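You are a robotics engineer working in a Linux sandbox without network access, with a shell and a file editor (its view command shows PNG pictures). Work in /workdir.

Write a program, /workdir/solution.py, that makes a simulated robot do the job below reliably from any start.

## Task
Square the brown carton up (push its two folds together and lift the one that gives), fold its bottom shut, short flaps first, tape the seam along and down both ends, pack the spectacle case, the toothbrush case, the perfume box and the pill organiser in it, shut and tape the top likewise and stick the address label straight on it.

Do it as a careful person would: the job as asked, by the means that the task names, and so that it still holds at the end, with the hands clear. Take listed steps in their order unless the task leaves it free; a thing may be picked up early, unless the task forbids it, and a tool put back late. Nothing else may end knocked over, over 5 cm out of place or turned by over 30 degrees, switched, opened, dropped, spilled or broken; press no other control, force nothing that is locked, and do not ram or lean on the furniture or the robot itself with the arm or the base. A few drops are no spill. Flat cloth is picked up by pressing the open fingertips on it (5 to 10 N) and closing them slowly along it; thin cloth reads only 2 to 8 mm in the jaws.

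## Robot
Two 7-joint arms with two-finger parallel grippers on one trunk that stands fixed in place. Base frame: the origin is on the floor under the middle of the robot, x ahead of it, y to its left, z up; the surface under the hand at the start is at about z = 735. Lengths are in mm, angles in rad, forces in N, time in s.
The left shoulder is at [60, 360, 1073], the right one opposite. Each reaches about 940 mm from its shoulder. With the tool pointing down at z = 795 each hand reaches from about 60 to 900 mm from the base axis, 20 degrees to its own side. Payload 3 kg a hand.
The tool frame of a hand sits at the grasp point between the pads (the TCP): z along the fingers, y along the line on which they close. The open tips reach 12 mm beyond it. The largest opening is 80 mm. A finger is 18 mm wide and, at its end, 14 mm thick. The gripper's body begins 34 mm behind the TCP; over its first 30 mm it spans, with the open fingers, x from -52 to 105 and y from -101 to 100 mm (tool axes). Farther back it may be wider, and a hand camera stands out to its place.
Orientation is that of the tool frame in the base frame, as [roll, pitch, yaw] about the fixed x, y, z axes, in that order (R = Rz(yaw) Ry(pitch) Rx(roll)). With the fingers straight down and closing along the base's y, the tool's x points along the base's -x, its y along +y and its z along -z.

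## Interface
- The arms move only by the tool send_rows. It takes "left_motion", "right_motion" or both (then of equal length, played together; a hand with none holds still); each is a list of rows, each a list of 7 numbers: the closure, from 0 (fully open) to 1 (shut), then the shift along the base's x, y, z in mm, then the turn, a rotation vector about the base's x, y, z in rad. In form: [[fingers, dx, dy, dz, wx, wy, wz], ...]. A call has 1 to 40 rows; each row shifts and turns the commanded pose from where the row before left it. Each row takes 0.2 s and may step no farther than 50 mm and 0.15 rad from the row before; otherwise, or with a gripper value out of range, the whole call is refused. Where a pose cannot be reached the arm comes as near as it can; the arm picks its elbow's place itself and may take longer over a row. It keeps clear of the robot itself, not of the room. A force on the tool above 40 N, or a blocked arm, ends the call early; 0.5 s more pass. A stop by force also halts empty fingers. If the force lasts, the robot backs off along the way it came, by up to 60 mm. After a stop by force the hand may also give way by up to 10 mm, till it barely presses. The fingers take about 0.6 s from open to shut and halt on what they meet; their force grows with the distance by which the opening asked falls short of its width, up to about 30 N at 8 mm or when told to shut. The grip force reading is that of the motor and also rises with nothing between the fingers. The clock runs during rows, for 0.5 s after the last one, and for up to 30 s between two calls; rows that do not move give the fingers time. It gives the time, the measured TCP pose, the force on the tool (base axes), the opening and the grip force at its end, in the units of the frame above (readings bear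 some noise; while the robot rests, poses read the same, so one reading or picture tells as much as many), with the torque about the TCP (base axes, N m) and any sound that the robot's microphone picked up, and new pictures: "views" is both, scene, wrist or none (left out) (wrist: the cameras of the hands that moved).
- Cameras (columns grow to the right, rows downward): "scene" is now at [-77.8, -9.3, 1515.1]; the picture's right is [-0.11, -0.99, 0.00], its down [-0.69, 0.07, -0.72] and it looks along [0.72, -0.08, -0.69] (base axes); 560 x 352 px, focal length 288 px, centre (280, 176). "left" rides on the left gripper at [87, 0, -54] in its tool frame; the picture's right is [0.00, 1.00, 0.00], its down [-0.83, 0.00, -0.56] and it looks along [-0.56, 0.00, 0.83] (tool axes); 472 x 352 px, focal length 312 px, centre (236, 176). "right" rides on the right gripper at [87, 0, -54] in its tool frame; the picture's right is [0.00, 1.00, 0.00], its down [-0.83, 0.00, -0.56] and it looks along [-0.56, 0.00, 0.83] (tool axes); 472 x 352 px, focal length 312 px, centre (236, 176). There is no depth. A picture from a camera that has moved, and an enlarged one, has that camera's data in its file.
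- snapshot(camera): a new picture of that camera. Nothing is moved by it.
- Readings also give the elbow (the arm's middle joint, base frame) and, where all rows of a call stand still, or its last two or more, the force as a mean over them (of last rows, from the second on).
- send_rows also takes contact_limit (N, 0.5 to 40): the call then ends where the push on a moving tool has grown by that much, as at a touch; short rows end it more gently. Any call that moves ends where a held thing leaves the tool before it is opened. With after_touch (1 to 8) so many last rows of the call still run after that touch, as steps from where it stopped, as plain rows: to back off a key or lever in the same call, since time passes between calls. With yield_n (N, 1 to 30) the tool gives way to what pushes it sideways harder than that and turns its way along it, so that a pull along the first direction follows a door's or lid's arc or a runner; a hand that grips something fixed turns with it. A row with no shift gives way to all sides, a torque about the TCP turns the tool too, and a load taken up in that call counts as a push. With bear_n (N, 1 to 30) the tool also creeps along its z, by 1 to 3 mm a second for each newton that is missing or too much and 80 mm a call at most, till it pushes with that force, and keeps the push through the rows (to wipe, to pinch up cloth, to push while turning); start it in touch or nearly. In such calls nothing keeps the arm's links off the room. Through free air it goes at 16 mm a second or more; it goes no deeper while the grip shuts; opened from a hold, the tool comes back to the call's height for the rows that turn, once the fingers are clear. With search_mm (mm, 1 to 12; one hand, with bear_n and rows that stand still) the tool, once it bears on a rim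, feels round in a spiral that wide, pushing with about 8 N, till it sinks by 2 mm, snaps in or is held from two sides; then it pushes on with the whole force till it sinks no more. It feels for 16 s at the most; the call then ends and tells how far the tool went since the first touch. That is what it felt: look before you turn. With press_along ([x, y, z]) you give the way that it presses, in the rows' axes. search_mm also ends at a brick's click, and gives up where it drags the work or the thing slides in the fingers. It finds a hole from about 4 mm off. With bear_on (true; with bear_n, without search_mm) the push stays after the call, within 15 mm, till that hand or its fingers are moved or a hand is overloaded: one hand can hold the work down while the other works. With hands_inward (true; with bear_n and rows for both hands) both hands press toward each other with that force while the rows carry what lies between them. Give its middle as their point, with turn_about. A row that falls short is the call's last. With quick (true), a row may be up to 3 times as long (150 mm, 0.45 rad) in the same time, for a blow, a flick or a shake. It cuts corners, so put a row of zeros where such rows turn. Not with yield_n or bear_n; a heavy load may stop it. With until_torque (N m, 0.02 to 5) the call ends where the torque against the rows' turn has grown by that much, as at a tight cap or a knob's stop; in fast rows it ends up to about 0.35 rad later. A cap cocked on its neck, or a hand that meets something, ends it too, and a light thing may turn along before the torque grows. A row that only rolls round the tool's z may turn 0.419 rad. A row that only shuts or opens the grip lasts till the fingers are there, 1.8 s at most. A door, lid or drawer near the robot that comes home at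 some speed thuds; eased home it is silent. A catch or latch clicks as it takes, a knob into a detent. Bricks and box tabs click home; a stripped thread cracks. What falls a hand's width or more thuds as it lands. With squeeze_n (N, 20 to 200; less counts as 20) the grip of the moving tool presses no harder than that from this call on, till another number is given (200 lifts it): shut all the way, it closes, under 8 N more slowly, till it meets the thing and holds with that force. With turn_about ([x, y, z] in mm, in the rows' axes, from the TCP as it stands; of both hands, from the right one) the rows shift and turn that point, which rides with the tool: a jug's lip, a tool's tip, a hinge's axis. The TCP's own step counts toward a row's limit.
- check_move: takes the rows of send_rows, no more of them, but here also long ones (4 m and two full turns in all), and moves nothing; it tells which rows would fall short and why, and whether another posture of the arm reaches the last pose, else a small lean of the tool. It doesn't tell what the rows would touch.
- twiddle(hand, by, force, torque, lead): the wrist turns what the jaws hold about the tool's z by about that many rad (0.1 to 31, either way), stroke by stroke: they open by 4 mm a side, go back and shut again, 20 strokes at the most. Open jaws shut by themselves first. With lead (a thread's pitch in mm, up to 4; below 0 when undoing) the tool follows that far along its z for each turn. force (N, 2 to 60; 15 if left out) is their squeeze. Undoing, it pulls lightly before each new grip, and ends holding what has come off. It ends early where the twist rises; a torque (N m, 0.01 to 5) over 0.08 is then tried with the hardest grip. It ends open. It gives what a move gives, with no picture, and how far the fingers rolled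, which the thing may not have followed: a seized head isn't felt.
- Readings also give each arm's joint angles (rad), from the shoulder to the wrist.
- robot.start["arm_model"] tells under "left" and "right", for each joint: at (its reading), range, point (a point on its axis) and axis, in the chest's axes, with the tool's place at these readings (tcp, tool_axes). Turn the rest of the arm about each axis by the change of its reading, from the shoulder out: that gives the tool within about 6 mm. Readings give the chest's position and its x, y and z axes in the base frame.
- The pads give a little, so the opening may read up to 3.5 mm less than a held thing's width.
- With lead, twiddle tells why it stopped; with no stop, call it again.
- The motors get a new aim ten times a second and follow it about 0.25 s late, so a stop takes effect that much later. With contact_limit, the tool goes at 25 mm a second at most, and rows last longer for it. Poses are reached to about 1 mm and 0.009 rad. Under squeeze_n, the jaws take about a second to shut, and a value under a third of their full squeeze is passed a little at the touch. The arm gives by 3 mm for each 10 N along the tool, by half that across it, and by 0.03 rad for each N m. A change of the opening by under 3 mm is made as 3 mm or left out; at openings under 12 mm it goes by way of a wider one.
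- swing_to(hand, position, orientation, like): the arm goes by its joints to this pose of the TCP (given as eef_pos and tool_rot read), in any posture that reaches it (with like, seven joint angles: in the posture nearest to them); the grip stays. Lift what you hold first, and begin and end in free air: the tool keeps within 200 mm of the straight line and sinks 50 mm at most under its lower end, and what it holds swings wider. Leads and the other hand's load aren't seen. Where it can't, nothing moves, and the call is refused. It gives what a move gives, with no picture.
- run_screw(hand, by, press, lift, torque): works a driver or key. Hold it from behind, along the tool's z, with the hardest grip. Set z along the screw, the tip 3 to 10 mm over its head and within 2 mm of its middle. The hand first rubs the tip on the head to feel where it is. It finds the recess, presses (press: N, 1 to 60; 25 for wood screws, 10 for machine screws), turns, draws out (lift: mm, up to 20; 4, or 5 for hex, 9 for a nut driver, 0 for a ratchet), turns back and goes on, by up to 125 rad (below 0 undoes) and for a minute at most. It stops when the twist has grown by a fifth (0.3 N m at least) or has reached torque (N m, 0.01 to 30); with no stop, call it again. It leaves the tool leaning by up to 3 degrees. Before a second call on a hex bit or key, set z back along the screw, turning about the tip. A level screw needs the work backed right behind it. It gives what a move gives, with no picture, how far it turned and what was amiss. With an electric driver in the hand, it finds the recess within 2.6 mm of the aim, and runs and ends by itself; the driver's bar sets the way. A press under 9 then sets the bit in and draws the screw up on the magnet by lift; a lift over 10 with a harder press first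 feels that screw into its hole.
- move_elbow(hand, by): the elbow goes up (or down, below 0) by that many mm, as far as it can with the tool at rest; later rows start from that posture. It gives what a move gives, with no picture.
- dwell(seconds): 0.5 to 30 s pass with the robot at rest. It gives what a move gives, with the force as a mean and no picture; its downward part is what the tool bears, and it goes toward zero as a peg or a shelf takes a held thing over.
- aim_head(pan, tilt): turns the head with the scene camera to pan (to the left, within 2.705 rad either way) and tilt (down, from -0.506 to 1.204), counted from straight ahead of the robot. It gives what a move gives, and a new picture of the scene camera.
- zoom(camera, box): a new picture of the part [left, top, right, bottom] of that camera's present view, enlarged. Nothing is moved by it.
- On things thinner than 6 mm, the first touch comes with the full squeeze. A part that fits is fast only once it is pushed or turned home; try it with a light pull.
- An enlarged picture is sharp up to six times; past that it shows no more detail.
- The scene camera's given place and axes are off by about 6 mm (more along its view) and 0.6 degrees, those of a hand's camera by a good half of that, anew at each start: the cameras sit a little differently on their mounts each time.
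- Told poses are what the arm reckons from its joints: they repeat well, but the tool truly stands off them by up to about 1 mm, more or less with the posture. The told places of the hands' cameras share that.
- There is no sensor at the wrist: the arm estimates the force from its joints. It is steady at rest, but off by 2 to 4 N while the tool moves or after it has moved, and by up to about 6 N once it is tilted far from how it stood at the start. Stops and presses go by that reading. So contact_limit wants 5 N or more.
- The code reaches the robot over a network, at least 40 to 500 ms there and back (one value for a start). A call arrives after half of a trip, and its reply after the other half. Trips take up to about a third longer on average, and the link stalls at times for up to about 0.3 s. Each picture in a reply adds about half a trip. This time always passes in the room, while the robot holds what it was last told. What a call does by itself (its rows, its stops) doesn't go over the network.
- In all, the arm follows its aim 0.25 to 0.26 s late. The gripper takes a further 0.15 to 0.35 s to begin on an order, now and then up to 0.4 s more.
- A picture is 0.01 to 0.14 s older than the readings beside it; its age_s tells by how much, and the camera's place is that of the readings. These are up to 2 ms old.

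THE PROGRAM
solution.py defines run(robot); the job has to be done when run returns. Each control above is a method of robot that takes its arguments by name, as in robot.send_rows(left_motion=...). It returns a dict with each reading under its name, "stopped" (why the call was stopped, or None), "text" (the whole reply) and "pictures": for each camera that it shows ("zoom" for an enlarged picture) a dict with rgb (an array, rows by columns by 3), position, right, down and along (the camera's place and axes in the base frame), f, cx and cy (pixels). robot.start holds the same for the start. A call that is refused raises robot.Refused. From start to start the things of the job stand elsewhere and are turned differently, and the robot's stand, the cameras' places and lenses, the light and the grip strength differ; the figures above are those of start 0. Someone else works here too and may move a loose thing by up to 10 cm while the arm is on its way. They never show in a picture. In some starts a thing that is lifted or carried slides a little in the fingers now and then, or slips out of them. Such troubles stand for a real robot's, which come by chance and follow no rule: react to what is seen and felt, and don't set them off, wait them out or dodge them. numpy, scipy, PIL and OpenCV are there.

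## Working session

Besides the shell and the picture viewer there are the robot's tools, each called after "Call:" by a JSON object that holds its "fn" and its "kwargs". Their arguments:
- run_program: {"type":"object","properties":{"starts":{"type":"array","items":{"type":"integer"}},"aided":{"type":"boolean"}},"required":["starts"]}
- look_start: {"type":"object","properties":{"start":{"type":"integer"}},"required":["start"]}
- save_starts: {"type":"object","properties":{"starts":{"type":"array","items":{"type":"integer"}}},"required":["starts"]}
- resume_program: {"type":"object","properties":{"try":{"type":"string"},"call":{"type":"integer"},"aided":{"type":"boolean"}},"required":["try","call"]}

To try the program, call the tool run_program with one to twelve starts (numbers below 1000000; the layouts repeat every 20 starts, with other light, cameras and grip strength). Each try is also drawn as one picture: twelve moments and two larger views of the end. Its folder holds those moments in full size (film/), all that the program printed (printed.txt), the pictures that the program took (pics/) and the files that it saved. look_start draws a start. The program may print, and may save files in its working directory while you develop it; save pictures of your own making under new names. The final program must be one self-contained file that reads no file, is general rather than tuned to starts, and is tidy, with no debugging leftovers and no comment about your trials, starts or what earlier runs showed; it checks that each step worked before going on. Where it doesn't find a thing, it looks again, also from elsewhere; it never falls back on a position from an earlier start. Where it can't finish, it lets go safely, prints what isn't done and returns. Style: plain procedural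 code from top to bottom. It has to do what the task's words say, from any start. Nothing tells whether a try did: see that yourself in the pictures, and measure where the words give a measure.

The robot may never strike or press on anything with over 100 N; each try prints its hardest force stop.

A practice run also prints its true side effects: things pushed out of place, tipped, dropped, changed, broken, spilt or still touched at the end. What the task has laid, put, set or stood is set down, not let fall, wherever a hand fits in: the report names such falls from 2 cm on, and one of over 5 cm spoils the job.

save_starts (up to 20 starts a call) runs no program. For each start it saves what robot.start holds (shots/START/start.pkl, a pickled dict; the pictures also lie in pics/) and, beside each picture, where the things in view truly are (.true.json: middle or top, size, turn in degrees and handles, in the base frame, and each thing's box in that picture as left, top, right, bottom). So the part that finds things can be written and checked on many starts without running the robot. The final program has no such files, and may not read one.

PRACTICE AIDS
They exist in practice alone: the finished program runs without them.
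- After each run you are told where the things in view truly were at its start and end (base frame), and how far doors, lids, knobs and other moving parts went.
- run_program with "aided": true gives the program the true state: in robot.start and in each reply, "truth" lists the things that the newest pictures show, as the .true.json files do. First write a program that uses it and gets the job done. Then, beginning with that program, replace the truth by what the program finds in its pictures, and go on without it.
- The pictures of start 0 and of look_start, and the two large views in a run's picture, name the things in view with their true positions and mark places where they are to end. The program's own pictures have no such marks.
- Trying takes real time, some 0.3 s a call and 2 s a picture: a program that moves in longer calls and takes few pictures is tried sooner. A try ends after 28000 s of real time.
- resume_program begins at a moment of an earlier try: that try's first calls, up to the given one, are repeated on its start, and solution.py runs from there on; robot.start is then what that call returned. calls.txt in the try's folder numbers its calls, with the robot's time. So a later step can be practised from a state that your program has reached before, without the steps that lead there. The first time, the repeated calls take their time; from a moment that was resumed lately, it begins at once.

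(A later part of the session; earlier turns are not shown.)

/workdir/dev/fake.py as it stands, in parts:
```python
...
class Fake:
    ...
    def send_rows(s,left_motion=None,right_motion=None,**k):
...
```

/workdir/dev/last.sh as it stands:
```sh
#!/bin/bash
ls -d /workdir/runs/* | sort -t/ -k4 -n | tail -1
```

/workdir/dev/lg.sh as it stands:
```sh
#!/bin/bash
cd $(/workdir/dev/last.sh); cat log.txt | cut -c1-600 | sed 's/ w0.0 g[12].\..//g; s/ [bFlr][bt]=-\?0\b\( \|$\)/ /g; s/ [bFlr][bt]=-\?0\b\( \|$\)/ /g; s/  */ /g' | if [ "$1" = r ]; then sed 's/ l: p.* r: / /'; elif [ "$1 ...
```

Call:
{"fn": "resume_program", "kwargs": {"try": "057_start14", "call": 290, "aided": true}}

```text
start 14: the program ran to its end; ended at 720 s after 43 calls; force stops 1, the hardest at 52 N; side effects: lp gun on the floor; lp carton back is still touched; lp carton back top is still touched; picture: runs/059_start14/film.png
truly, at the start (base frame, mm): brown carton middle [713.0, -28.0, 737.0], turned -93.0 degrees; spectacle case middle [615.0, 276.0, 752.0], turned 95.0 degrees; brown carton inside top [668.0, -26.0, 823.0], turned -93.0 degrees; toothbrush case middle [673.0, -465.0, 748.0], turned -82.0 degrees; perfume box middle [703.0, 228.0, 753.0], turned -72.0 degrees; pill organiser middle [591.0, -396.0, 746.0], turned 77.0 degrees; address label middle [814.0, 200.0, 810.0], turned -93.0 degrees; brown carton back bottom flap middle [611.0, -193.0, 747.0], turned to 0.0 degrees (shut 90.0, open 0.0); brown carton back wall middle [705.0, -197.0, 747.0], turned to 178.0 degrees (shut 90.0, open 0.0); label feeder middle [840.0, 199.0, 772.0], turned -93.0 degrees; brown carton left bottom flap middle [625.0, 12.0, 744.0], turned to 0.0 degrees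 (shut 90.0, open 0.0); brown carton front bottom flap middle [619.0, -23.0, 737.0], turned to 0.0 degrees (shut 90.0, open 0.0); brown carton left wall middle [714.0, 7.0, 744.0], turned to 2.0 degrees (shut 90.0, open 0.0); brown carton back top flap middle [798.0, -202.0, 747.0], turned to 0.0 degrees (shut 90.0, open 0.0); brown carton left top flap middle [804.0, 3.0, 744.0], turned to 0.0 degrees (shut 90.0, open 0.0); brown carton front top flap middle [806.0, -32.0, 737.0], turned to 0.0 degrees (shut 90.0, open 0.0)
truly, at the end (base frame, mm): brown carton middle [717.0, 39.0, 801.0], turned -75.0 degrees; perfume box middle [703.0, 228.0, 753.0], turned -72.0 degrees; address label middle [814.0, 201.0, 810.0], turned -93.0 degrees; brown carton back top flap middle [587.0, 5.0, 841.0], turned to 90.0 degrees (shut 90.0, open 0.0); brown carton back wall middle [550.0, -6.0, 787.0], turned to 90.2 degrees (shut 90.0, open 0.0); brown carton front top flap middle [671.0, 28.0, 848.0], turned to 90.0 degrees (shut 90.0, open 0.0); brown carton right top flap middle [650.0, -59.0, 843.0], turned to 89.7 degrees (shut 90.0, open 0.0); brown carton right wall middle [665.0, -101.0, 797.0], turned to 89.8 degrees (shut 90.0, open 0.0); leaflet middle [1039.0, -129.0, 868.0], turned -96.0 degrees; label feeder middle [840.0, 199.0, 772.0], turned -93.0 degrees; pack of tie-on tags middle [1052.0, -482.0, 752.0], turned -87.0 degrees
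truly, parts that move: brown carton back bottom flap turns from 90 (shut) to 0 (open) degrees: 0 at the start, 0 to 0 on the way, 0 at the end; brown carton back wall turns from 90 (shut) to 0 (open) degrees: 178 at the start, 90.2 to 178 on the way, 90.2 at the end; brown carton left bottom flap turns from 90 (shut) to 0 (open) degrees: 0 at the start, 0 to 89.7 on the way, 89.7 at the end; brown carton front bottom flap turns from 90 (shut) to 0 (open) degrees: 0 at the start, 0 to 0 on the way, 0 at the end; brown carton left wall turns from 90 (shut) to 0 (open) degrees: 2 at the start, 2 to 89.8 on the way, 89.8 at the end; brown carton back top flap turns from 90 (shut) to 0 (open) degrees: 0 at the start, 0 to 90.3 on the way, 90 at the end; brown carton left top flap turns from 90 (shut) to 0 (open) degrees: 0 at the start, 0 to 90 on the way, 89.7 at the end; brown carton front top flap turns from 90 (shut) to 0 (open) degrees: 0 at the start, 0 to 90.3 on the way, 90 at the end
```

```bash
cd /workdir && dev/lg.sh r; cp $(dev/last.sh)/walls.png m.png
```

```text
[3] STOPPED swing_to t=631.8 p[ 653.9 -546.8 839.1] F[-4.5 -1.1 3.8] w79.9 g0.2 the right forearm leant on something, up to 13 N | stopped (right hand): the arm was blocked (forearm on something outside); the commanded pose is now the measured one
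 plan right 1.2 [0.05, 0.85, -0.22, 1.27, -0.38, 1.0, -1.52] route [0]
[9] shut t=645.5 p[ 812.5 -510.5 766.6] F[0.8 0.6 4.6] w22.1 g18.2 
[64.6 0.1 2.6]
 G [831.0, -541.0, 764.0] -87.0 0 in tool: centre [ 26.6 -16.7 17.1] handle [-56.5 -0. -27.1] T [-0.17, 0.26, -0.1]
 G [831.0, -541.0, 1072.0] -87.0 0 in tool: centre [ 26.6 -17. 18. ] handle [-56.4 0.6 -26.5] T [0.1, 0.09, 0.04]
 q l [-0.07, 0.91, 0.72, 1.61, -0.23, 0.68, -1.18] 
 q r [1.09, 0.82, -1.38, 1.69, 1.95, 1.06, -1.56] ymin -362
(-150, -62, 0) roller -149.1 -62 F 1.0 -3.5 T -0.19 w 22.1 
(-140, -62, 0) roller -139.2 -62 F -1.8 -4.3 T 0.02 w 22.1 
(-128, -62, 0) roller -132.3 -63 F -3.5 -4.0 T -0.75 w 22.4 
(-122, -62, 0) roller -127.7 -63 F -4.4 -3.8 T -0.75 w 22.8 heard: rip
(-122, -35, 0) roller -126.3 -36 F -2.8 -4.7 T -0.69 w 23.1 heard: rip, snap, rip
(-122, -8, 0) roller -126.2 -9 F -3.6 -3.5 T -0.73 w 23.1 heard: rip
(-60, 11, 0) roller -70.8 14 F -8.5 5.7 T -1.61 w 30.4 heard: rip
 G [775.0, -191.0, 995.0] -52.0 89 in tool: centre [ 27.5 -27.6 16.6] handle [-46.8 18.1 -22.3] T [-0.94, -1.39, -0.01]
[22] STOPPED send_rows t=669.2 p[ 753.7 -165.5 1022.3] F[-3.4 -1.2 -0.9] w23.8 g16.2 heard: snap, thud | stopped in row 3 (right hand): the held thing left the tool; the commanded pose is now the measured one
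 [698. -92. 787.] 129.0 90 bt=87.7 Ft=87.2 lt=89.6
(115, 11, 38) roller 110.6 12 F -5.4 0.2 T -0.77 w 30.0 heard: rip
(129, 0, 60) roller 128.6 2 F -0.9 4.5 T -0.59 w 28.1 heard: snap
(127, -30, 60) roller 125.5 -27 F 1.2 5.5 T -0.91 w 29.7 
(125, -62, 60) roller 125.1 -61 F 2.3 4.7 T -0.61 w 31.7 
 q r [2.09, 1.74, -1.28, 1.77, 2.71, -0.02, -2.01] ymin -237
(170, 60, 45) roller 172.4 58 F 1.6 0.8 T -0.21 w 24.8 
[31] STOPPED swing_to t=692.1 p[ 523.5 116.8 1045.5] F[-6.4 -1.1 3.4] w5.3 g0.0 heard: thud | stopped (right hand): the held thing left the tool; the commanded pose is now the measured one
 gun unseen
 plan right 0.8 [0.12, 0.74, -0.35, 1.11, -0.27, 1.25, -1.68] route [0]
[40] STOPPED swing_to t=717.9 p[ 812.4 -510.4 909.8] F[1.8 1.9 2.1] w47.5 g0.0 stopped (left hand): the force on the tool passed its limit at 52 N (the readings are from after the stop); the commanded pose is now the measured one
 [633. 17. 801.] 105.0 94 bt=90 Ft=90 lt=89.7 rt=89.7
```

View /workdir/m.png

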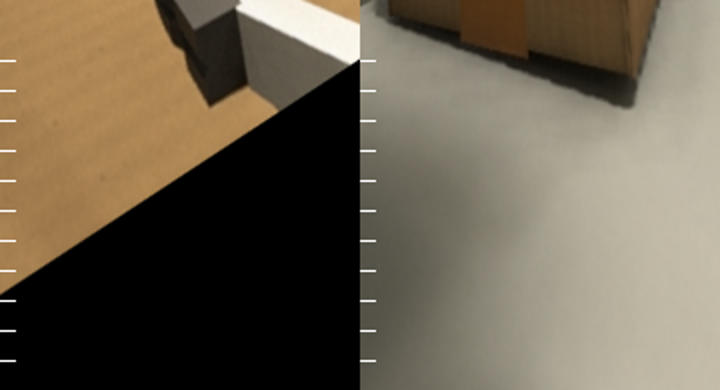

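```bash
cd /workdir && cat > solution.py <<'E'
def run(robot):
    r=robot.send_rows(left_motion=[[1,0,0,0,0,0,0]]*8,right_motion=[[1,0,0,0,0,0,0]]*8)
    open('log.txt','w').write('%s %s\n'%(r['left_grasp_force'],r['right_grasp_force']))
E
```

```text
(no output)
```

Call:
{"fn": "run_program", "kwargs": {"starts": [1,2,3,4,5,6,7,8,9,10]}}

```text
start 1: the program ran to its end; ended at 3 s after 1 calls; force stops 0; side effects: none; picture: runs/060_start1/film.png
truly, at the start (base frame, mm): brown carton middle [689.0, 52.0, 737.0], turned -82.0 degrees; spectacle case middle [638.0, 292.0, 752.0], turned -79.0 degrees; brown carton inside top [645.0, 46.0, 823.0], turned -82.0 degrees; toothbrush case middle [706.0, -333.0, 748.0], turned -93.0 degrees; perfume box middle [745.0, 278.0, 753.0], turned 81.0 degrees; pill organiser middle [620.0, -339.0, 746.0], turned 113.0 degrees; address label middle [872.0, 321.0, 810.0], turned -108.0 degrees; brown carton back bottom flap middle [619.0, -129.0, 747.0], turned to 0.0 degrees (shut 90.0, open 0.0); brown carton back wall middle [712.0, -116.0, 747.0], turned to 178.0 degrees (shut 90.0, open 0.0); brown carton front bottom flap middle [596.0, 39.0, 737.0], turned to 0.0 degrees (shut 90.0, open 0.0); brown carton left bottom flap middle [595.0, 74.0, 744.0], turned to 0.0 degrees (shut 90.0, open 0.0); brown carton back top flap middle [805.0, -103.0, 747.0], turned to 0.0 degrees (shut 90.0, open 0.0); brown carton left wall middle [684.0, 87.0, 744.0], turned to 2.0 degrees (shut 90.0, open 0.0); brown carton left top flap middle [773.0, 99.0, 744.0], turned to 0.0 degrees (shut 90.0, open 0.0); label feeder middle [897.0, 314.0, 772.0], turned -108.0 degrees; red tape gun middle [830.0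, -394.0, 764.0], turned -89.0 degrees
truly, at the end (base frame, mm): brown carton middle [689.0, 52.0, 737.0], turned -82.0 degrees; spectacle case middle [638.0, 292.0, 752.0], turned -79.0 degrees; brown carton inside top [645.0, 46.0, 823.0], turned -82.0 degrees; toothbrush case middle [706.0, -333.0, 748.0], turned -93.0 degrees; perfume box middle [745.0, 278.0, 753.0], turned 81.0 degrees; pill organiser middle [620.0, -339.0, 746.0], turned 113.0 degrees; address label middle [872.0, 321.0, 810.0], turned -108.0 degrees; brown carton back bottom flap middle [619.0, -129.0, 747.0], turned to 0.0 degrees (shut 90.0, open 0.0); brown carton back wall middle [712.0, -116.0, 747.0], turned to 178.0 degrees (shut 90.0, open 0.0); brown carton front bottom flap middle [596.0, 39.0, 737.0], turned to 0.0 degrees (shut 90.0, open 0.0); brown carton left bottom flap middle [595.0, 74.0, 744.0], turned to 0.0 degrees (shut 90.0, open 0.0); brown carton back top flap middle [805.0, -103.0, 747.0], turned to 0.0 degrees (shut 90.0, open 0.0); brown carton left wall middle [684.0, 87.0, 744.0], turned to 2.0 degrees (shut 90.0, open 0.0); brown carton left top flap middle [773.0, 99.0, 744.0], turned to 0.0 degrees (shut 90.0, open 0.0); label feeder middle [897.0, 314.0, 772.0], turned -108.0 degrees; red tape gun middle [830.0, -394.0, 764.0], turned -89.0 degrees
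truly, parts that move: brown carton back bottom flap turns from 90 (shut) to 0 (open) degrees: 0 at the start, 0 to 0 on the way, 0 at the end; brown carton back wall turns from 90 (shut) to 0 (open) degrees: 178 at the start, 178 to 178 on the way, 178 at the end; brown carton front bottom flap turns from 90 (shut) to 0 (open) degrees: 0 at the start, 0 to 0 on the way, 0 at the end; brown carton left bottom flap turns from 90 (shut) to 0 (open) degrees: 0 at the start, 0 to 0 on the way, 0 at the end; brown carton back top flap turns from 90 (shut) to 0 (open) degrees: 0 at the start, 0 to 0 on the way, 0 at the end; brown carton left wall turns from 90 (shut) to 0 (open) degrees: 2 at the start, 2 to 2 on the way, 2 at the end; brown carton left top flap turns from 90 (shut) to 0 (open) degrees: 0 at the start, 0 to 0 on the way, 0 at the end

start 2: the program ran to its end; ended at 3 s after 1 calls; force stops 0; side effects: none; picture: runs/060_start2/film.png
truly, at the start (base frame, mm): brown carton middle [698.0, 14.0, 737.0], turned -77.0 degrees; spectacle case middle [678.0, 262.0, 752.0], turned -82.0 degrees; brown carton inside top [655.0, 3.0, 823.0], turned -77.0 degrees; toothbrush case middle [794.0, -379.0, 748.0], turned -77.0 degrees; perfume box middle [797.0, 283.0, 753.0], turned 127.0 degrees; pill organiser middle [706.0, -405.0, 746.0], turned 109.0 degrees; address label middle [898.0, 250.0, 810.0], turned -89.0 degrees; brown carton back bottom flap middle [646.0, -173.0, 747.0], turned to 0.0 degrees (shut 90.0, open 0.0); brown carton right bottom flap middle [658.0, -206.0, 740.0], turned to -0.0 degrees (shut 90.0, open 0.0); brown carton front bottom flap middle [607.0, -8.0, 737.0], turned to 0.0 degrees (shut 90.0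, open 0.0); brown carton left bottom flap middle [603.0, 27.0, 744.0], turned to 0.0 degrees (shut 90.0, open 0.0); brown carton back wall middle [737.0, -152.0, 747.0], turned to 178.0 degrees (shut 90.0, open 0.0); brown carton left wall middle [690.0, 48.0, 744.0], turned to 2.0 degrees (shut 90.0, open 0.0); brown carton left top flap middle [778.0, 68.0, 744.0], turned to 0.0 degrees (shut 90.0, open 0.0); brown carton front top flap middle [790.0, 35.0, 737.0], turned to 0.0 degrees (shut 90.0, open 0.0); label feeder middle [924.0, 250.0, 772.0], turned -89.0 degrees
truly, at the end (base frame, mm): brown carton middle [698.0, 14.0, 737.0], turned -77.0 degrees; spectacle case middle [678.0, 262.0, 752.0], turned -82.0 degrees; brown carton inside top [655.0, 3.0, 823.0], turned -77.0 degrees; toothbrush case middle [794.0, -379.0, 748.0], turned -77.0 degrees; perfume box middle [797.0, 283.0, 753.0], turned 127.0 degrees; pill organiser middle [706.0, -405.0, 746.0], turned 109.0 degrees; address label middle [898.0, 250.0, 810.0], turned -89.0 degrees; brown carton back bottom flap middle [646.0, -173.0, 747.0], turned to 0.0 degrees (shut 90.0, open 0.0); brown carton right bottom flap middle [658.0, -206.0, 740.0], turned to -0.0 degrees (shut 90.0, open 0.0); brown carton front bottom flap middle [607.0, -8.0, 737.0], turned to 0.0 degrees (shut 90.0, open 0.0); brown carton left bottom flap middle [603.0, 27.0, 744.0], turned to 0.0 degrees (shut 90.0, open 0.0); brown carton back wall middle [737.0, -152.0, 747.0], turned to 178.0 degrees (shut 90.0, open 0.0); brown carton left wall middle [690.0, 48.0, 744.0], turned to 2.0 degrees (shut 90.0, open 0.0); brown carton left top flap middle [778.0, 68.0, 744.0], turned to 0.0 degrees (shut 90.0, open 0.0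); brown carton front top flap middle [790.0, 35.0, 737.0], turned to 0.0 degrees (shut 90.0, open 0.0); label feeder middle [924.0, 250.0, 772.0], turned -89.0 degrees
truly, parts that move: brown carton back bottom flap turns from 90 (shut) to 0 (open) degrees: 0 at the start, 0 to 0 on the way, 0 at the end; brown carton right bottom flap turns from 90 (shut) to 0 (open) degrees: -0 at the start, -0 to -0 on the way, -0 at the end; brown carton front bottom flap turns from 90 (shut) to 0 (open) degrees: 0 at the start, 0 to 0 on the way, 0 at the end; brown carton left bottom flap turns from 90 (shut) to 0 (open) degrees: 0 at the start, 0 to 0 on the way, 0 at the end; brown carton back wall turns from 90 (shut) to 0 (open) degrees: 178 at the start, 178 to 178 on the way, 178 at the end; brown carton left wall turns from 90 (shut) to 0 (open) degrees: 2 at the start, 2 to 2 on the way, 2 at the end; brown carton left top flap turns from 90 (shut) to 0 (open) degrees: 0 at the start, 0 to 0 on the way, 0 at the end; brown carton front top flap turns from 90 (shut) to 0 (open) degrees: 0 at the start, 0 to 0 on the way, 0 at the end

start 3: the program ran to its end; ended at 3 s after 1 calls; force stops 0; side effects: none; picture: runs/060_start3/film.png
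truly, at the start (base frame, mm): brown carton middle [737.0, 53.0, 737.0], turned -90.0 degrees; spectacle case middle [622.0, 313.0, 752.0], turned -88.0 degrees; brown carton inside top [692.0, 53.0, 823.0], turned -90.0 degrees; toothbrush case middle [692.0, -372.0, 748.0], turned -92.0 degrees; perfume box middle [723.0, 221.0, 753.0], turned -14.0 degrees; pill organiser middle [617.0, -357.0, 746.0], turned -93.0 degrees; address label middle [837.0, 313.0, 810.0], turned -90.0 degrees; brown carton left bottom flap middle [647.0, 88.0, 744.0], turned to 0.0 degrees (shut 90.0, open 0.0); brown carton back bottom flap middle [643.0, -117.0, 747.0], turned to 0.0 degrees (shut 90.0, open 0.0); brown carton right bottom flap middle [647.0, -152.0, 740.0], turned to -0.0 degrees (shut 90.0, open 0.0); brown carton front bottom flap middle [643.0, 53.0, 737.0], turned to 0.0 degrees (shut 90.0, open 0.0); brown carton left wall middle [737.0, 88.0, 744.0], turned to 2.0 degrees (shut 90.0, open 0.0); label feeder middle [863.0, 313.0, 772.0], turned -90.0 degrees; brown carton back wall middle [737.0, -117.0, 747.0], turned to 178.0 degrees (shut 90.0, open 0.0); brown carton left top flap middle [827.0, 88.0, 744.0], turned to 0.0 degrees (shut 90.0, open 0.0); brown carton front top flap middle [831.0, 53.0, 737.0], turned to 0.0 degrees (shut 90.0, open 0.0)
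truly, at the end (base frame, mm): brown carton middle [737.0, 53.0, 737.0], turned -90.0 degrees; spectacle case middle [622.0, 313.0, 752.0], turned -88.0 degrees; brown carton inside top [692.0, 53.0, 823.0], turned -90.0 degrees; toothbrush case middle [692.0, -372.0, 748.0], turned -92.0 degrees; perfume box middle [723.0, 221.0, 753.0], turned -14.0 degrees; pill organiser middle [617.0, -357.0, 746.0], turned -93.0 degrees; address label middle [837.0, 313.0, 810.0], turned -90.0 degrees; brown carton left bottom flap middle [647.0, 88.0, 744.0], turned to 0.0 degrees (shut 90.0, open 0.0); brown carton back bottom flap middle [643.0, -117.0, 747.0], turned to 0.0 degrees (shut 90.0, open 0.0); brown carton front bottom flap middle [643.0, 53.0, 737.0], turned to 0.0 degrees (shut 90.0, open 0.0); brown carton left wall middle [737.0, 88.0, 744.0], turned to 2.0 degrees (shut 90.0, open 0.0); label feeder middle [863.0, 313.0, 772.0], turned -90.0 degrees; brown carton back wall middle [737.0, -117.0, 747.0], turned to 178.0 degrees (shut 90.0, open 0.0); brown carton left top flap middle [827.0, 88.0, 744.0], turned to 0.0 degrees (shut 90.0, open 0.0); brown carton front top flap middle [831.0, 53.0, 737.0], turned to 0.0 degrees (shut 90.0, open 0.0); brown carton back top flap middle [831.0, -117.0, 747.0], turned to 0.0 degrees (shut 90.0, open 0.0)
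truly, parts that move: brown carton left bottom flap turns from 90 (shut) to 0 (open) degrees: 0 at the start, 0 to 0 on the way, 0 at the end; brown carton back bottom flap turns from 90 (shut) to 0 (open) degrees: 0 at the start, 0 to 0 on the way, 0 at the end; brown carton right bottom flap turns from 90 (shut) to 0 (open) degrees: -0 at the start, -0 to -0 on the way, -0 at the end; brown carton front bottom flap turns from 90 (shut) to 0 (open) degrees: 0 at the start, 0 to 0 on the way, 0 at the end; brown carton left wall turns from 90 (shut) to 0 (open) degrees: 2 at the start, 2 to 2 on the way, 2 at the end; brown carton back wall turns from 90 (shut) to 0 (open) degrees: 178 at the start, 178 to 178 on the way, 178 at the end; brown carton left top flap turns from 90 (shut) to 0 (open) degrees: 0 at the start, 0 to 0 on the way, 0 at the end; brown carton front top flap turns from 90 (shut) to 0 (open) degrees: 0 at the start, 0 to 0 on the way, 0 at the end

start 4: the program ran to its end; ended at 3 s after 1 calls; force stops 0; side effects: none; picture: runs/060_start4/film.png
truly, at the start (base frame, mm): brown carton middle [705.0, 61.0, 737.0], turned -91.0 degrees; spectacle case middle [610.0, 357.0, 752.0], turned -79.0 degrees; brown carton inside top [660.0, 62.0, 823.0], turned -91.0 degrees; toothbrush case middle [692.0, -372.0, 748.0], turned -92.0 degrees; perfume box middle [723.0, 288.0, 753.0], turned -150.0 degrees; pill organiser middle [628.0, -419.0, 746.0], turned -95.0 degrees; address label middle [882.0, 314.0, 810.0], turned -84.0 degrees; brown carton back bottom flap middle [607.0, -107.0, 747.0], turned to 0.0 degrees (shut 90.0, open 0.0); brown carton back wall middle [701.0, -109.0, 747.0], turned to 178.0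 degrees (shut 90.0, open 0.0); brown carton left bottom flap middle [616.0, 98.0, 744.0], turned to 0.0 degrees (shut 90.0, open 0.0); brown carton front bottom flap middle [611.0, 63.0, 737.0], turned to 0.0 degrees (shut 90.0, open 0.0); brown carton back top flap middle [795.0, -111.0, 747.0], turned to 0.0 degrees (shut 90.0, open 0.0); brown carton left wall middle [706.0, 96.0, 744.0], turned to 2.0 degrees (shut 90.0, open 0.0); brown carton left top flap middle [796.0, 94.0, 744.0], turned to 0.0 degrees (shut 90.0, open 0.0); brown carton front top flap middle [799.0, 59.0, 737.0], turned to 0.0 degrees (shut 90.0, open 0.0)
truly, at the end (base frame, mm): brown carton middle [705.0, 61.0, 737.0], turned -91.0 degrees; spectacle case middle [610.0, 357.0, 752.0], turned -79.0 degrees; brown carton inside top [660.0, 62.0, 823.0], turned -91.0 degrees; toothbrush case middle [692.0, -372.0, 748.0], turned -92.0 degrees; perfume box middle [723.0, 288.0, 753.0], turned -150.0 degrees; pill organiser middle [628.0, -419.0, 746.0], turned -95.0 degrees; address label middle [882.0, 314.0, 810.0], turned -84.0 degrees; brown carton back bottom flap middle [607.0, -107.0, 747.0], turned to 0.0 degrees (shut 90.0, open 0.0); brown carton back wall middle [701.0, -109.0, 747.0], turned to 178.0 degrees (shut 90.0, open 0.0); brown carton left bottom flap middle [616.0, 98.0, 744.0], turned to 0.0 degrees (shut 90.0, open 0.0); brown carton front bottom flap middle [611.0, 63.0, 737.0], turned to 0.0 degrees (shut 90.0, open 0.0); brown carton back top flap middle [795.0, -111.0, 747.0], turned to 0.0 degrees (shut 90.0, open 0.0); brown carton left wall middle [706.0, 96.0, 744.0], turned to 2.0 degrees (shut 90.0, open 0.0); brown carton left top flap middle [796.0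, 94.0, 744.0], turned to 0.0 degrees (shut 90.0, open 0.0); brown carton front top flap middle [799.0, 59.0, 737.0], turned to 0.0 degrees (shut 90.0, open 0.0)
truly, parts that move: brown carton back bottom flap turns from 90 (shut) to 0 (open) degrees: 0 at the start, 0 to 0 on the way, 0 at the end; brown carton back wall turns from 90 (shut) to 0 (open) degrees: 178 at the start, 178 to 178 on the way, 178 at the end; brown carton left bottom flap turns from 90 (shut) to 0 (open) degrees: 0 at the start, 0 to 0 on the way, 0 at the end; brown carton front bottom flap turns from 90 (shut) to 0 (open) degrees: 0 at the start, 0 to 0 on the way, 0 at the end; brown carton back top flap turns from 90 (shut) to 0 (open) degrees: 0 at the start, 0 to 0 on the way, 0 at the end; brown carton left wall turns from 90 (shut) to 0 (open) degrees: 2 at the start, 2 to 2 on the way, 2 at the end; brown carton left top flap turns from 90 (shut) to 0 (open) degrees: 0 at the start, 0 to 0 on the way, 0 at the end; brown carton front top flap turns from 90 (shut) to 0 (open) degrees: 0 at the start, 0 to 0 on the way, 0 at the end

start 5: the program ran to its end; ended at 3 s after 1 calls; force stops 0; side effects: none; picture: runs/060_start5/film.png
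truly, at the start (base frame, mm): brown carton middle [659.0, 58.0, 737.0], turned -89.0 degrees; spectacle case middle [626.0, 357.0, 752.0], turned -88.0 degrees; brown carton inside top [614.0, 57.0, 823.0], turned -89.0 degrees; toothbrush case middle [686.0, -412.0, 748.0], turned 80.0 degrees; perfume box middle [719.0, 303.0, 753.0], turned -91.0 degrees; pill organiser middle [605.0, -299.0, 746.0], turned -81.0 degrees; address label middle [820.0, 357.0, 810.0], turned -109.0 degrees; brown carton back bottom flap middle [569.0, -114.0, 747.0], turned to 0.0 degrees (shut 90.0, open 0.0); brown carton back wall middle [663.0, -111.0, 747.0], turned to 178.0 degrees (shut 90.0, open 0.0); brown carton back top flap middle [756.0, -109.0, 747.0], turned to 0.0 degrees (shut 90.0, open 0.0); brown carton left bottom flap middle [568.0, 92.0, 744.0], turned to 0.0 degrees (shut 90.0, open 0.0); brown carton front bottom flap middle [565.0, 56.0, 737.0], turned to 0.0 degrees (shut 90.0, open 0.0); brown carton left wall middle [658.0, 93.0, 744.0], turned to 2.0 degrees (shut 90.0, open 0.0); brown carton front top flap middle [753.0, 60.0, 737.0], turned to 0.0 degrees (shut 90.0, open 0.0); brown carton left top flap middle [748.0, 95.0, 744.0], turned to 0.0 degrees (shut 90.0, open 0.0)
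truly, at the end (base frame, mm): brown carton middle [659.0, 58.0, 737.0], turned -89.0 degrees; spectacle case middle [626.0, 357.0, 752.0], turned -88.0 degrees; brown carton inside top [614.0, 57.0, 823.0], turned -89.0 degrees; toothbrush case middle [686.0, -412.0, 748.0], turned 80.0 degrees; perfume box middle [719.0, 303.0, 753.0], turned -91.0 degrees; pill organiser middle [605.0, -299.0, 746.0], turned -81.0 degrees; address label middle [820.0, 357.0, 810.0], turned -109.0 degrees; brown carton back bottom flap middle [569.0, -114.0, 747.0], turned to 0.0 degrees (shut 90.0, open 0.0); brown carton back wall middle [663.0, -111.0, 747.0], turned to 178.0 degrees (shut 90.0, open 0.0); brown carton back top flap middle [756.0, -109.0, 747.0], turned to 0.0 degrees (shut 90.0, open 0.0); brown carton left bottom flap middle [568.0, 92.0, 744.0], turned to 0.0 degrees (shut 90.0, open 0.0); brown carton front bottom flap middle [565.0, 56.0, 737.0], turned to 0.0 degrees (shut 90.0, open 0.0); brown carton left wall middle [658.0, 93.0, 744.0], turned to 2.0 degrees (shut 90.0, open 0.0); brown carton front top flap middle [753.0, 60.0, 737.0], turned to 0.0 degrees (shut 90.0, open 0.0); brown carton left top flap middle [748.0, 95.0, 744.0], turned to 0.0 degrees (shut 90.0, open 0.0)
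truly, parts that move: brown carton back bottom flap turns from 90 (shut) to 0 (open) degrees: 0 at the start, 0 to 0 on the way, 0 at the end; brown carton back wall turns from 90 (shut) to 0 (open) degrees: 178 at the start, 178 to 178 on the way, 178 at the end; brown carton back top flap turns from 90 (shut) to 0 (open) degrees: 0 at the start, 0 to 0 on the way, 0 at the end; brown carton left bottom flap turns from 90 (shut) to 0 (open) degrees: 0 at the start, 0 to 0 on the way, 0 at the end; brown carton front bottom flap turns from 90 (shut) to 0 (open) degrees: 0 at the start, 0 to 0 on the way, 0 at the end; brown carton left wall turns from 90 (shut) to 0 (open) degrees: 2 at the start, 2 to 2 on the way, 2 at the end; brown carton front top flap turns from 90 (shut) to 0 (open) degrees: 0 at the start, 0 to 0 on the way, 0 at the end; brown carton left top flap turns from 90 (shut) to 0 (open) degrees: 0 at the start, 0 to 0 on the way, 0 at the end

start 6: the program ran to its end; ended at 3 s after 1 calls; force stops 0; side effects: none; picture: runs/060_start6/film.png
truly, at the start (base frame, mm): spectacle case middle [710.0, 220.0, 752.0], turned -112.0 degrees; brown carton inside top [658.0, -24.0, 823.0], turned -76.0 degrees; toothbrush case middle [742.0, -467.0, 748.0], turned -99.0 degrees; perfume box middle [781.0, 355.0, 753.0], turned -163.0 degrees; pill organiser middle [658.0, -460.0, 746.0], turned 71.0 degrees; address label middle [888.0, 249.0, 810.0], turned -80.0 degrees; brown carton back bottom flap middle [652.0, -200.0, 747.0], turned to 0.0 degrees (shut 90.0, open 0.0); brown carton back wall middle [743.0, -178.0, 747.0], turned to 178.0 degrees (shut 90.0, open 0.0); brown carton front bottom flap middle [611.0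, -36.0, 737.0], turned to 0.0 degrees (shut 90.0, open 0.0); brown carton left bottom flap middle [606.0, -1.0, 744.0], turned to 0.0 degrees (shut 90.0, open 0.0); brown carton back top flap middle [834.0, -155.0, 747.0], turned to 0.0 degrees (shut 90.0, open 0.0); brown carton left wall middle [693.0, 21.0, 744.0], turned to 2.0 degrees (shut 90.0, open 0.0); brown carton front top flap middle [793.0, 10.0, 737.0], turned to 0.0 degrees (shut 90.0, open 0.0); brown carton left top flap middle [780.0, 43.0, 744.0], turned to 0.0 degrees (shut 90.0, open 0.0)
truly, at the end (base frame, mm): spectacle case middle [710.0, 220.0, 752.0], turned -112.0 degrees; brown carton inside top [658.0, -24.0, 823.0], turned -76.0 degrees; toothbrush case middle [742.0, -467.0, 748.0], turned -99.0 degrees; perfume box middle [781.0, 355.0, 753.0], turned -163.0 degrees; pill organiser middle [658.0, -460.0, 746.0], turned 71.0 degrees; address label middle [888.0, 249.0, 810.0], turned -80.0 degrees; brown carton back bottom flap middle [652.0, -200.0, 747.0], turned to 0.0 degrees (shut 90.0, open 0.0); brown carton back wall middle [743.0, -178.0, 747.0], turned to 178.0 degrees (shut 90.0, open 0.0); brown carton front bottom flap middle [611.0, -36.0, 737.0], turned to 0.0 degrees (shut 90.0, open 0.0); brown carton left bottom flap middle [606.0, -1.0, 744.0], turned to 0.0 degrees (shut 90.0, open 0.0); brown carton back top flap middle [834.0, -155.0, 747.0], turned to 0.0 degrees (shut 90.0, open 0.0); brown carton left wall middle [693.0, 21.0, 744.0], turned to 2.0 degrees (shut 90.0, open 0.0); brown carton front top flap middle [793.0, 10.0, 737.0], turned to 0.0 degrees (shut 90.0, open 0.0); brown carton left top flap middle [780.0, 43.0, 744.0], turned to 0.0 degrees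 (shut 90.0, open 0.0)
truly, parts that move: brown carton back bottom flap turns from 90 (shut) to 0 (open) degrees: 0 at the start, 0 to 0 on the way, 0 at the end; brown carton back wall turns from 90 (shut) to 0 (open) degrees: 178 at the start, 178 to 178 on the way, 178 at the end; brown carton front bottom flap turns from 90 (shut) to 0 (open) degrees: 0 at the start, 0 to 0 on the way, 0 at the end; brown carton left bottom flap turns from 90 (shut) to 0 (open) degrees: 0 at the start, 0 to 0 on the way, 0 at the end; brown carton back top flap turns from 90 (shut) to 0 (open) degrees: 0 at the start, 0 to 0 on the way, 0 at the end; brown carton left wall turns from 90 (shut) to 0 (open) degrees: 2 at the start, 2 to 2 on the way, 2 at the end; brown carton front top flap turns from 90 (shut) to 0 (open) degrees: 0 at the start, 0 to 0 on the way, 0 at the end; brown carton left top flap turns from 90 (shut) to 0 (open) degrees: 0 at the start, 0 to 0 on the way, 0 at the end

start 7: the program ran to its end; ended at 3 s after 1 calls; force stops 0; side effects: none; picture: runs/060_start7/film.png
truly, at the start (base frame, mm): brown carton middle [737.0, -47.0, 737.0], turned -90.0 degrees; spectacle case middle [641.0, 293.0, 752.0], turned -9.0 degrees; brown carton inside top [692.0, -47.0, 823.0], turned -90.0 degrees; toothbrush case middle [705.0, -534.0, 748.0], turned -80.0 degrees; perfume box middle [734.0, 127.0, 753.0], turned 114.0 degrees; pill organiser middle [622.0, -515.0, 746.0], turned -107.0 degrees; address label middle [837.0, 213.0, 810.0], turned -90.0 degrees; brown carton back bottom flap middle [643.0, -217.0, 747.0], turned to 0.0 degrees (shut 90.0, open 0.0); brown carton right bottom flap middle [647.0, -252.0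, 740.0], turned to -0.0 degrees (shut 90.0, open 0.0); brown carton left bottom flap middle [647.0, -12.0, 744.0], turned to 0.0 degrees (shut 90.0, open 0.0); brown carton back wall middle [737.0, -217.0, 747.0], turned to 178.0 degrees (shut 90.0, open 0.0); brown carton front bottom flap middle [643.0, -47.0, 737.0], turned to 0.0 degrees (shut 90.0, open 0.0); brown carton left wall middle [737.0, -12.0, 744.0], turned to 2.0 degrees (shut 90.0, open 0.0); label feeder middle [863.0, 213.0, 772.0], turned -90.0 degrees; brown carton left top flap middle [827.0, -12.0, 744.0], turned to 0.0 degrees (shut 90.0, open 0.0); brown carton back top flap middle [831.0, -217.0, 747.0], turned to 0.0 degrees (shut 90.0, open 0.0)
truly, at the end (base frame, mm): brown carton middle [737.0, -47.0, 737.0], turned -90.0 degrees; spectacle case middle [641.0, 293.0, 752.0], turned -9.0 degrees; brown carton inside top [692.0, -47.0, 823.0], turned -90.0 degrees; toothbrush case middle [705.0, -534.0, 748.0], turned -80.0 degrees; perfume box middle [734.0, 127.0, 753.0], turned 114.0 degrees; pill organiser middle [622.0, -515.0, 746.0], turned -107.0 degrees; address label middle [837.0, 213.0, 810.0], turned -90.0 degrees; brown carton back bottom flap middle [643.0, -217.0, 747.0], turned to 0.0 degrees (shut 90.0, open 0.0); brown carton right bottom flap middle [647.0, -252.0, 740.0], turned to -0.0 degrees (shut 90.0, open 0.0); brown carton left bottom flap middle [647.0, -12.0, 744.0], turned to 0.0 degrees (shut 90.0, open 0.0); brown carton back wall middle [737.0, -217.0, 747.0], turned to 178.0 degrees (shut 90.0, open 0.0); brown carton front bottom flap middle [643.0, -47.0, 737.0], turned to 0.0 degrees (shut 90.0, open 0.0); brown carton left wall middle [737.0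, -12.0, 744.0], turned to 2.0 degrees (shut 90.0, open 0.0); label feeder middle [863.0, 213.0, 772.0], turned -90.0 degrees; brown carton left top flap middle [827.0, -12.0, 744.0], turned to 0.0 degrees (shut 90.0, open 0.0); brown carton back top flap middle [831.0, -217.0, 747.0], turned to 0.0 degrees (shut 90.0, open 0.0)
truly, parts that move: brown carton back bottom flap turns from 90 (shut) to 0 (open) degrees: 0 at the start, 0 to 0 on the way, 0 at the end; brown carton right bottom flap turns from 90 (shut) to 0 (open) degrees: -0 at the start, -0 to -0 on the way, -0 at the end; brown carton left bottom flap turns from 90 (shut) to 0 (open) degrees: 0 at the start, 0 to 0 on the way, 0 at the end; brown carton back wall turns from 90 (shut) to 0 (open) degrees: 178 at the start, 178 to 178 on the way, 178 at the end; brown carton front bottom flap turns from 90 (shut) to 0 (open) degrees: 0 at the start, 0 to 0 on the way, 0 at the end; brown carton left wall turns from 90 (shut) to 0 (open) degrees: 2 at the start, 2 to 2 on the way, 2 at the end; brown carton left top flap turns from 90 (shut) to 0 (open) degrees: 0 at the start, 0 to 0 on the way, 0 at the end; brown carton back top flap turns from 90 (shut) to 0 (open) degrees: 0 at the start, 0 to 0 on the way, 0 at the end

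start 8: the program ran to its end; ended at 3 s after 1 calls; force stops 0; side effects: none; picture: runs/060_start8/film.png
truly, at the start (base frame, mm): brown carton middle [750.0, -22.0, 737.0], turned -89.0 degrees; spectacle case middle [754.0, 335.0, 752.0], turned -20.0 degrees; brown carton inside top [706.0, -23.0, 823.0], turned -89.0 degrees; toothbrush case middle [756.0, -414.0, 748.0], turned -89.0 degrees; perfume box middle [745.0, 177.0, 753.0], turned -102.0 degrees; pill organiser middle [652.0, -378.0, 746.0], turned -102.0 degrees; address label middle [908.0, 299.0, 810.0], turned -73.0 degrees; brown carton back bottom flap middle [660.0, -194.0, 747.0], turned to 0.0 degrees (shut 90.0, open 0.0); brown carton right bottom flap middle [665.0, -229.0, 740.0], turned to -0.0 degrees (shut 90.0, open 0.0); brown carton back wall middle [754.0, -191.0, 747.0], turned to 178.0 degrees (shut 90.0, open 0.0); brown carton left bottom flap middle [659.0, 11.0, 744.0], turned to 0.0 degrees (shut 90.0, open 0.0); brown carton front bottom flap middle [656.0, -24.0, 737.0], turned to 0.0 degrees (shut 90.0, open 0.0); brown carton left wall middle [749.0, 13.0, 744.0], turned to 2.0 degrees (shut 90.0, open 0.0); brown carton back top flap middle [848.0, -189.0, 747.0], turned to 0.0 degrees (shut 90.0, open 0.0); brown carton left top flap middle [839.0, 16.0, 744.0], turned to 0.0 degrees (shut 90.0, open 0.0)
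truly, at the end (base frame, mm): brown carton middle [750.0, -22.0, 737.0], turned -89.0 degrees; spectacle case middle [754.0, 335.0, 752.0], turned -20.0 degrees; brown carton inside top [706.0, -23.0, 823.0], turned -89.0 degrees; toothbrush case middle [756.0, -414.0, 748.0], turned -89.0 degrees; perfume box middle [745.0, 177.0, 753.0], turned -102.0 degrees; pill organiser middle [652.0, -378.0, 746.0], turned -102.0 degrees; address label middle [908.0, 299.0, 810.0], turned -73.0 degrees; brown carton back bottom flap middle [660.0, -194.0, 747.0], turned to 0.0 degrees (shut 90.0, open 0.0); brown carton right bottom flap middle [665.0, -229.0, 740.0], turned to -0.0 degrees (shut 90.0, open 0.0); brown carton back wall middle [754.0, -191.0, 747.0], turned to 178.0 degrees (shut 90.0, open 0.0); brown carton left bottom flap middle [659.0, 11.0, 744.0], turned to 0.0 degrees (shut 90.0, open 0.0); brown carton front bottom flap middle [656.0, -24.0, 737.0], turned to 0.0 degrees (shut 90.0, open 0.0); brown carton left wall middle [749.0, 13.0, 744.0], turned to 2.0 degrees (shut 90.0, open 0.0); brown carton back top flap middle [848.0, -189.0, 747.0], turned to 0.0 degrees (shut 90.0, open 0.0); brown carton left top flap middle [839.0, 16.0, 744.0], turned to 0.0 degrees (shut 90.0, open 0.0)
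truly, parts that move: brown carton back bottom flap turns from 90 (shut) to 0 (open) degrees: 0 at the start, 0 to 0 on the way, 0 at the end; brown carton right bottom flap turns from 90 (shut) to 0 (open) degrees: -0 at the start, -0 to -0 on the way, -0 at the end; brown carton back wall turns from 90 (shut) to 0 (open) degrees: 178 at the start, 178 to 178 on the way, 178 at the end; brown carton left bottom flap turns from 90 (shut) to 0 (open) degrees: 0 at the start, 0 to 0 on the way, 0 at the end; brown carton front bottom flap turns from 90 (shut) to 0 (open) degrees: 0 at the start, 0 to 0 on the way, 0 at the end; brown carton left wall turns from 90 (shut) to 0 (open) degrees: 2 at the start, 2 to 2 on the way, 2 at the end; brown carton back top flap turns from 90 (shut) to 0 (open) degrees: 0 at the start, 0 to 0 on the way, 0 at the end; brown carton left top flap turns from 90 (shut) to 0 (open) degrees: 0 at the start, 0 to 0 on the way, 0 at the end

start 9: the program ran to its end; ended at 3 s after 1 calls; force stops 0; side effects: none; picture: runs/060_start9/film.png
truly, at the start (base frame, mm): brown carton middle [737.0, 53.0, 737.0], turned -90.0 degrees; spectacle case middle [595.0, 297.0, 752.0], turned -89.0 degrees; brown carton inside top [692.0, 53.0, 823.0], turned -90.0 degrees; toothbrush case middle [692.0, -372.0, 748.0], turned -92.0 degrees; perfume box middle [735.0, 301.0, 753.0], turned 102.0 degrees; pill organiser middle [617.0, -357.0, 746.0], turned -93.0 degrees; address label middle [837.0, 313.0, 810.0], turned -90.0 degrees; brown carton back bottom flap middle [643.0, -117.0, 747.0], turned to 0.0 degrees (shut 90.0, open 0.0); brown carton back wall middle [737.0, -117.0, 747.0], turned to 178.0 degrees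 (shut 90.0, open 0.0); brown carton back top flap middle [831.0, -117.0, 747.0], turned to 0.0 degrees (shut 90.0, open 0.0); brown carton front bottom flap middle [643.0, 53.0, 737.0], turned to 0.0 degrees (shut 90.0, open 0.0); brown carton left bottom flap middle [647.0, 88.0, 744.0], turned to 0.0 degrees (shut 90.0, open 0.0); brown carton left wall middle [737.0, 88.0, 744.0], turned to 2.0 degrees (shut 90.0, open 0.0); brown carton front top flap middle [831.0, 53.0, 737.0], turned to 0.0 degrees (shut 90.0, open 0.0); red tape gun middle [846.0, -396.0, 764.0], turned -80.0 degrees; brown carton left top flap middle [827.0, 88.0, 744.0], turned to 0.0 degrees (shut 90.0, open 0.0)
truly, at the end (base frame, mm): brown carton middle [737.0, 53.0, 737.0], turned -90.0 degrees; spectacle case middle [595.0, 297.0, 752.0], turned -89.0 degrees; brown carton inside top [692.0, 53.0, 823.0], turned -90.0 degrees; toothbrush case middle [692.0, -372.0, 748.0], turned -92.0 degrees; perfume box middle [735.0, 301.0, 753.0], turned 102.0 degrees; pill organiser middle [617.0, -357.0, 746.0], turned -93.0 degrees; address label middle [837.0, 313.0, 810.0], turned -90.0 degrees; brown carton back bottom flap middle [643.0, -117.0, 747.0], turned to 0.0 degrees (shut 90.0, open 0.0); brown carton back wall middle [737.0, -117.0, 747.0], turned to 178.0 degrees (shut 90.0, open 0.0); brown carton back top flap middle [831.0, -117.0, 747.0], turned to 0.0 degrees (shut 90.0, open 0.0); brown carton front bottom flap middle [643.0, 53.0, 737.0], turned to 0.0 degrees (shut 90.0, open 0.0); brown carton left bottom flap middle [647.0, 88.0, 744.0], turned to 0.0 degrees (shut 90.0, open 0.0); brown carton left wall middle [737.0, 88.0, 744.0], turned to 2.0 degrees (shut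 90.0, open 0.0); brown carton front top flap middle [831.0, 53.0, 737.0], turned to 0.0 degrees (shut 90.0, open 0.0); red tape gun middle [846.0, -396.0, 764.0], turned -80.0 degrees; brown carton left top flap middle [827.0, 88.0, 744.0], turned to 0.0 degrees (shut 90.0, open 0.0)
truly, parts that move: brown carton back bottom flap turns from 90 (shut) to 0 (open) degrees: 0 at the start, 0 to 0 on the way, 0 at the end; brown carton back wall turns from 90 (shut) to 0 (open) degrees: 178 at the start, 178 to 178 on the way, 178 at the end; brown carton back top flap turns from 90 (shut) to 0 (open) degrees: 0 at the start, 0 to 0 on the way, 0 at the end; brown carton front bottom flap turns from 90 (shut) to 0 (open) degrees: 0 at the start, 0 to 0 on the way, 0 at the end; brown carton left bottom flap turns from 90 (shut) to 0 (open) degrees: 0 at the start, 0 to 0 on the way, 0 at the end; brown carton left wall turns from 90 (shut) to 0 (open) degrees: 2 at the start, 2 to 2 on the way, 2 at the end; brown carton front top flap turns from 90 (shut) to 0 (open) degrees: 0 at the start, 0 to 0 on the way, 0 at the end; brown carton left top flap turns from 90 (shut) to 0 (open) degrees: 0 at the start, 0 to 0 on the way, 0 at the end

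start 10: the program ran to its end; ended at 3 s after 1 calls; force stops 0; side effects: none; picture: runs/060_start10/film.png
truly, at the start (base frame, mm): brown carton middle [691.0, -17.0, 737.0], turned -85.0 degrees; spectacle case middle [685.0, 354.0, 752.0], turned 160.0 degrees; brown carton inside top [647.0, -21.0, 823.0], turned -85.0 degrees; toothbrush case middle [740.0, -427.0, 748.0], turned -84.0 degrees; perfume box middle [740.0, 189.0, 753.0], turned 49.0 degrees; pill organiser middle [671.0, -442.0, 746.0], turned -92.0 degrees; address label middle [901.0, 306.0, 810.0], turned -96.0 degrees; brown carton back bottom flap middle [611.0, -194.0, 747.0], turned to 0.0 degrees (shut 90.0, open 0.0); brown carton back wall middle [705.0, -187.0, 747.0], turned to 178.0 degrees (shut 90.0, open 0.0); brown carton left wall middle [688.0, 18.0, 744.0], turned to 2.0 degrees (shut 90.0, open 0.0); brown carton left bottom flap middle [598.0, 10.0, 744.0], turned to 0.0 degrees (shut 90.0, open 0.0); brown carton front bottom flap middle [597.0, -25.0, 737.0], turned to 0.0 degrees (shut 90.0, open 0.0); brown carton left top flap middle [778.0, 25.0, 744.0], turned to 0.0 degrees (shut 90.0, open 0.0); label feeder middle [927.0, 304.0, 772.0], turned -96.0 degrees; brown carton back top flap middle [798.0, -179.0, 747.0], turned to 0.0 degrees (shut 90.0, open 0.0); brown carton front top flap middle [784.0, -10.0, 737.0], turned to 0.0 degrees (shut 90.0, open 0.0)
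truly, at the end (base frame, mm): brown carton middle [691.0, -17.0, 737.0], turned -85.0 degrees; spectacle case middle [685.0, 354.0, 752.0], turned 160.0 degrees; brown carton inside top [647.0, -21.0, 823.0], turned -85.0 degrees; toothbrush case middle [740.0, -427.0, 748.0], turned -84.0 degrees; perfume box middle [740.0, 189.0, 753.0], turned 49.0 degrees; pill organiser middle [671.0, -442.0, 746.0], turned -92.0 degrees; address label middle [901.0, 306.0, 810.0], turned -96.0 degrees; brown carton back bottom flap middle [611.0, -194.0, 747.0], turned to 0.0 degrees (shut 90.0, open 0.0); brown carton back wall middle [705.0, -187.0, 747.0], turned to 178.0 degrees (shut 90.0, open 0.0); brown carton left wall middle [688.0, 18.0, 744.0], turned to 2.0 degrees (shut 90.0, open 0.0); brown carton left bottom flap middle [598.0, 10.0, 744.0], turned to 0.0 degrees (shut 90.0, open 0.0); brown carton front bottom flap middle [597.0, -25.0, 737.0], turned to 0.0 degrees (shut 90.0, open 0.0); brown carton left top flap middle [778.0, 25.0, 744.0], turned to 0.0 degrees (shut 90.0, open 0.0); label feeder middle [927.0, 304.0, 772.0], turned -96.0 degrees; brown carton back top flap middle [798.0, -179.0, 747.0], turned to 0.0 degrees (shut 90.0, open 0.0); brown carton front top flap middle [784.0, -10.0, 737.0], turned to 0.0 degrees (shut 90.0, open 0.0)
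truly, parts that move: brown carton back bottom flap turns from 90 (shut) to 0 (open) degrees: 0 at the start, 0 to 0 on the way, 0 at the end; brown carton back wall turns from 90 (shut) to 0 (open) degrees: 178 at the start, 178 to 178 on the way, 178 at the end; brown carton left wall turns from 90 (shut) to 0 (open) degrees: 2 at the start, 2 to 2 on the way, 2 at the end; brown carton left bottom flap turns from 90 (shut) to 0 (open) degrees: 0 at the start, 0 to 0 on the way, 0 at the end; brown carton front bottom flap turns from 90 (shut) to 0 (open) degrees: 0 at the start, 0 to 0 on the way, 0 at the end; brown carton left top flap turns from 90 (shut) to 0 (open) degrees: 0 at the start, 0 to 0 on the way, 0 at the end; brown carton back top flap turns from 90 (shut) to 0 (open) degrees: 0 at the start, 0 to 0 on the way, 0 at the end; brown carton front top flap turns from 90 (shut) to 0 (open) degrees: 0 at the start, 0 to 0 on the way, 0 at the end
```

```bash
cd /workdir && for d in $(ls -d runs/* | tail -10); do echo $d $(cat $d/log.txt); done
```

```text
runs/060_start1 17.9 18.1
runs/060_start10 18.7 19.4
runs/060_start2 16.7 18.1
runs/060_start3 27.8 29.2
runs/060_start4 27.7 26.6
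runs/060_start5 26.8 25.8
runs/060_start6 28.5 27.9
runs/060_start7 17.4 16.5
runs/060_start8 21.2 33.4
runs/060_start9 29.5 29.0
```

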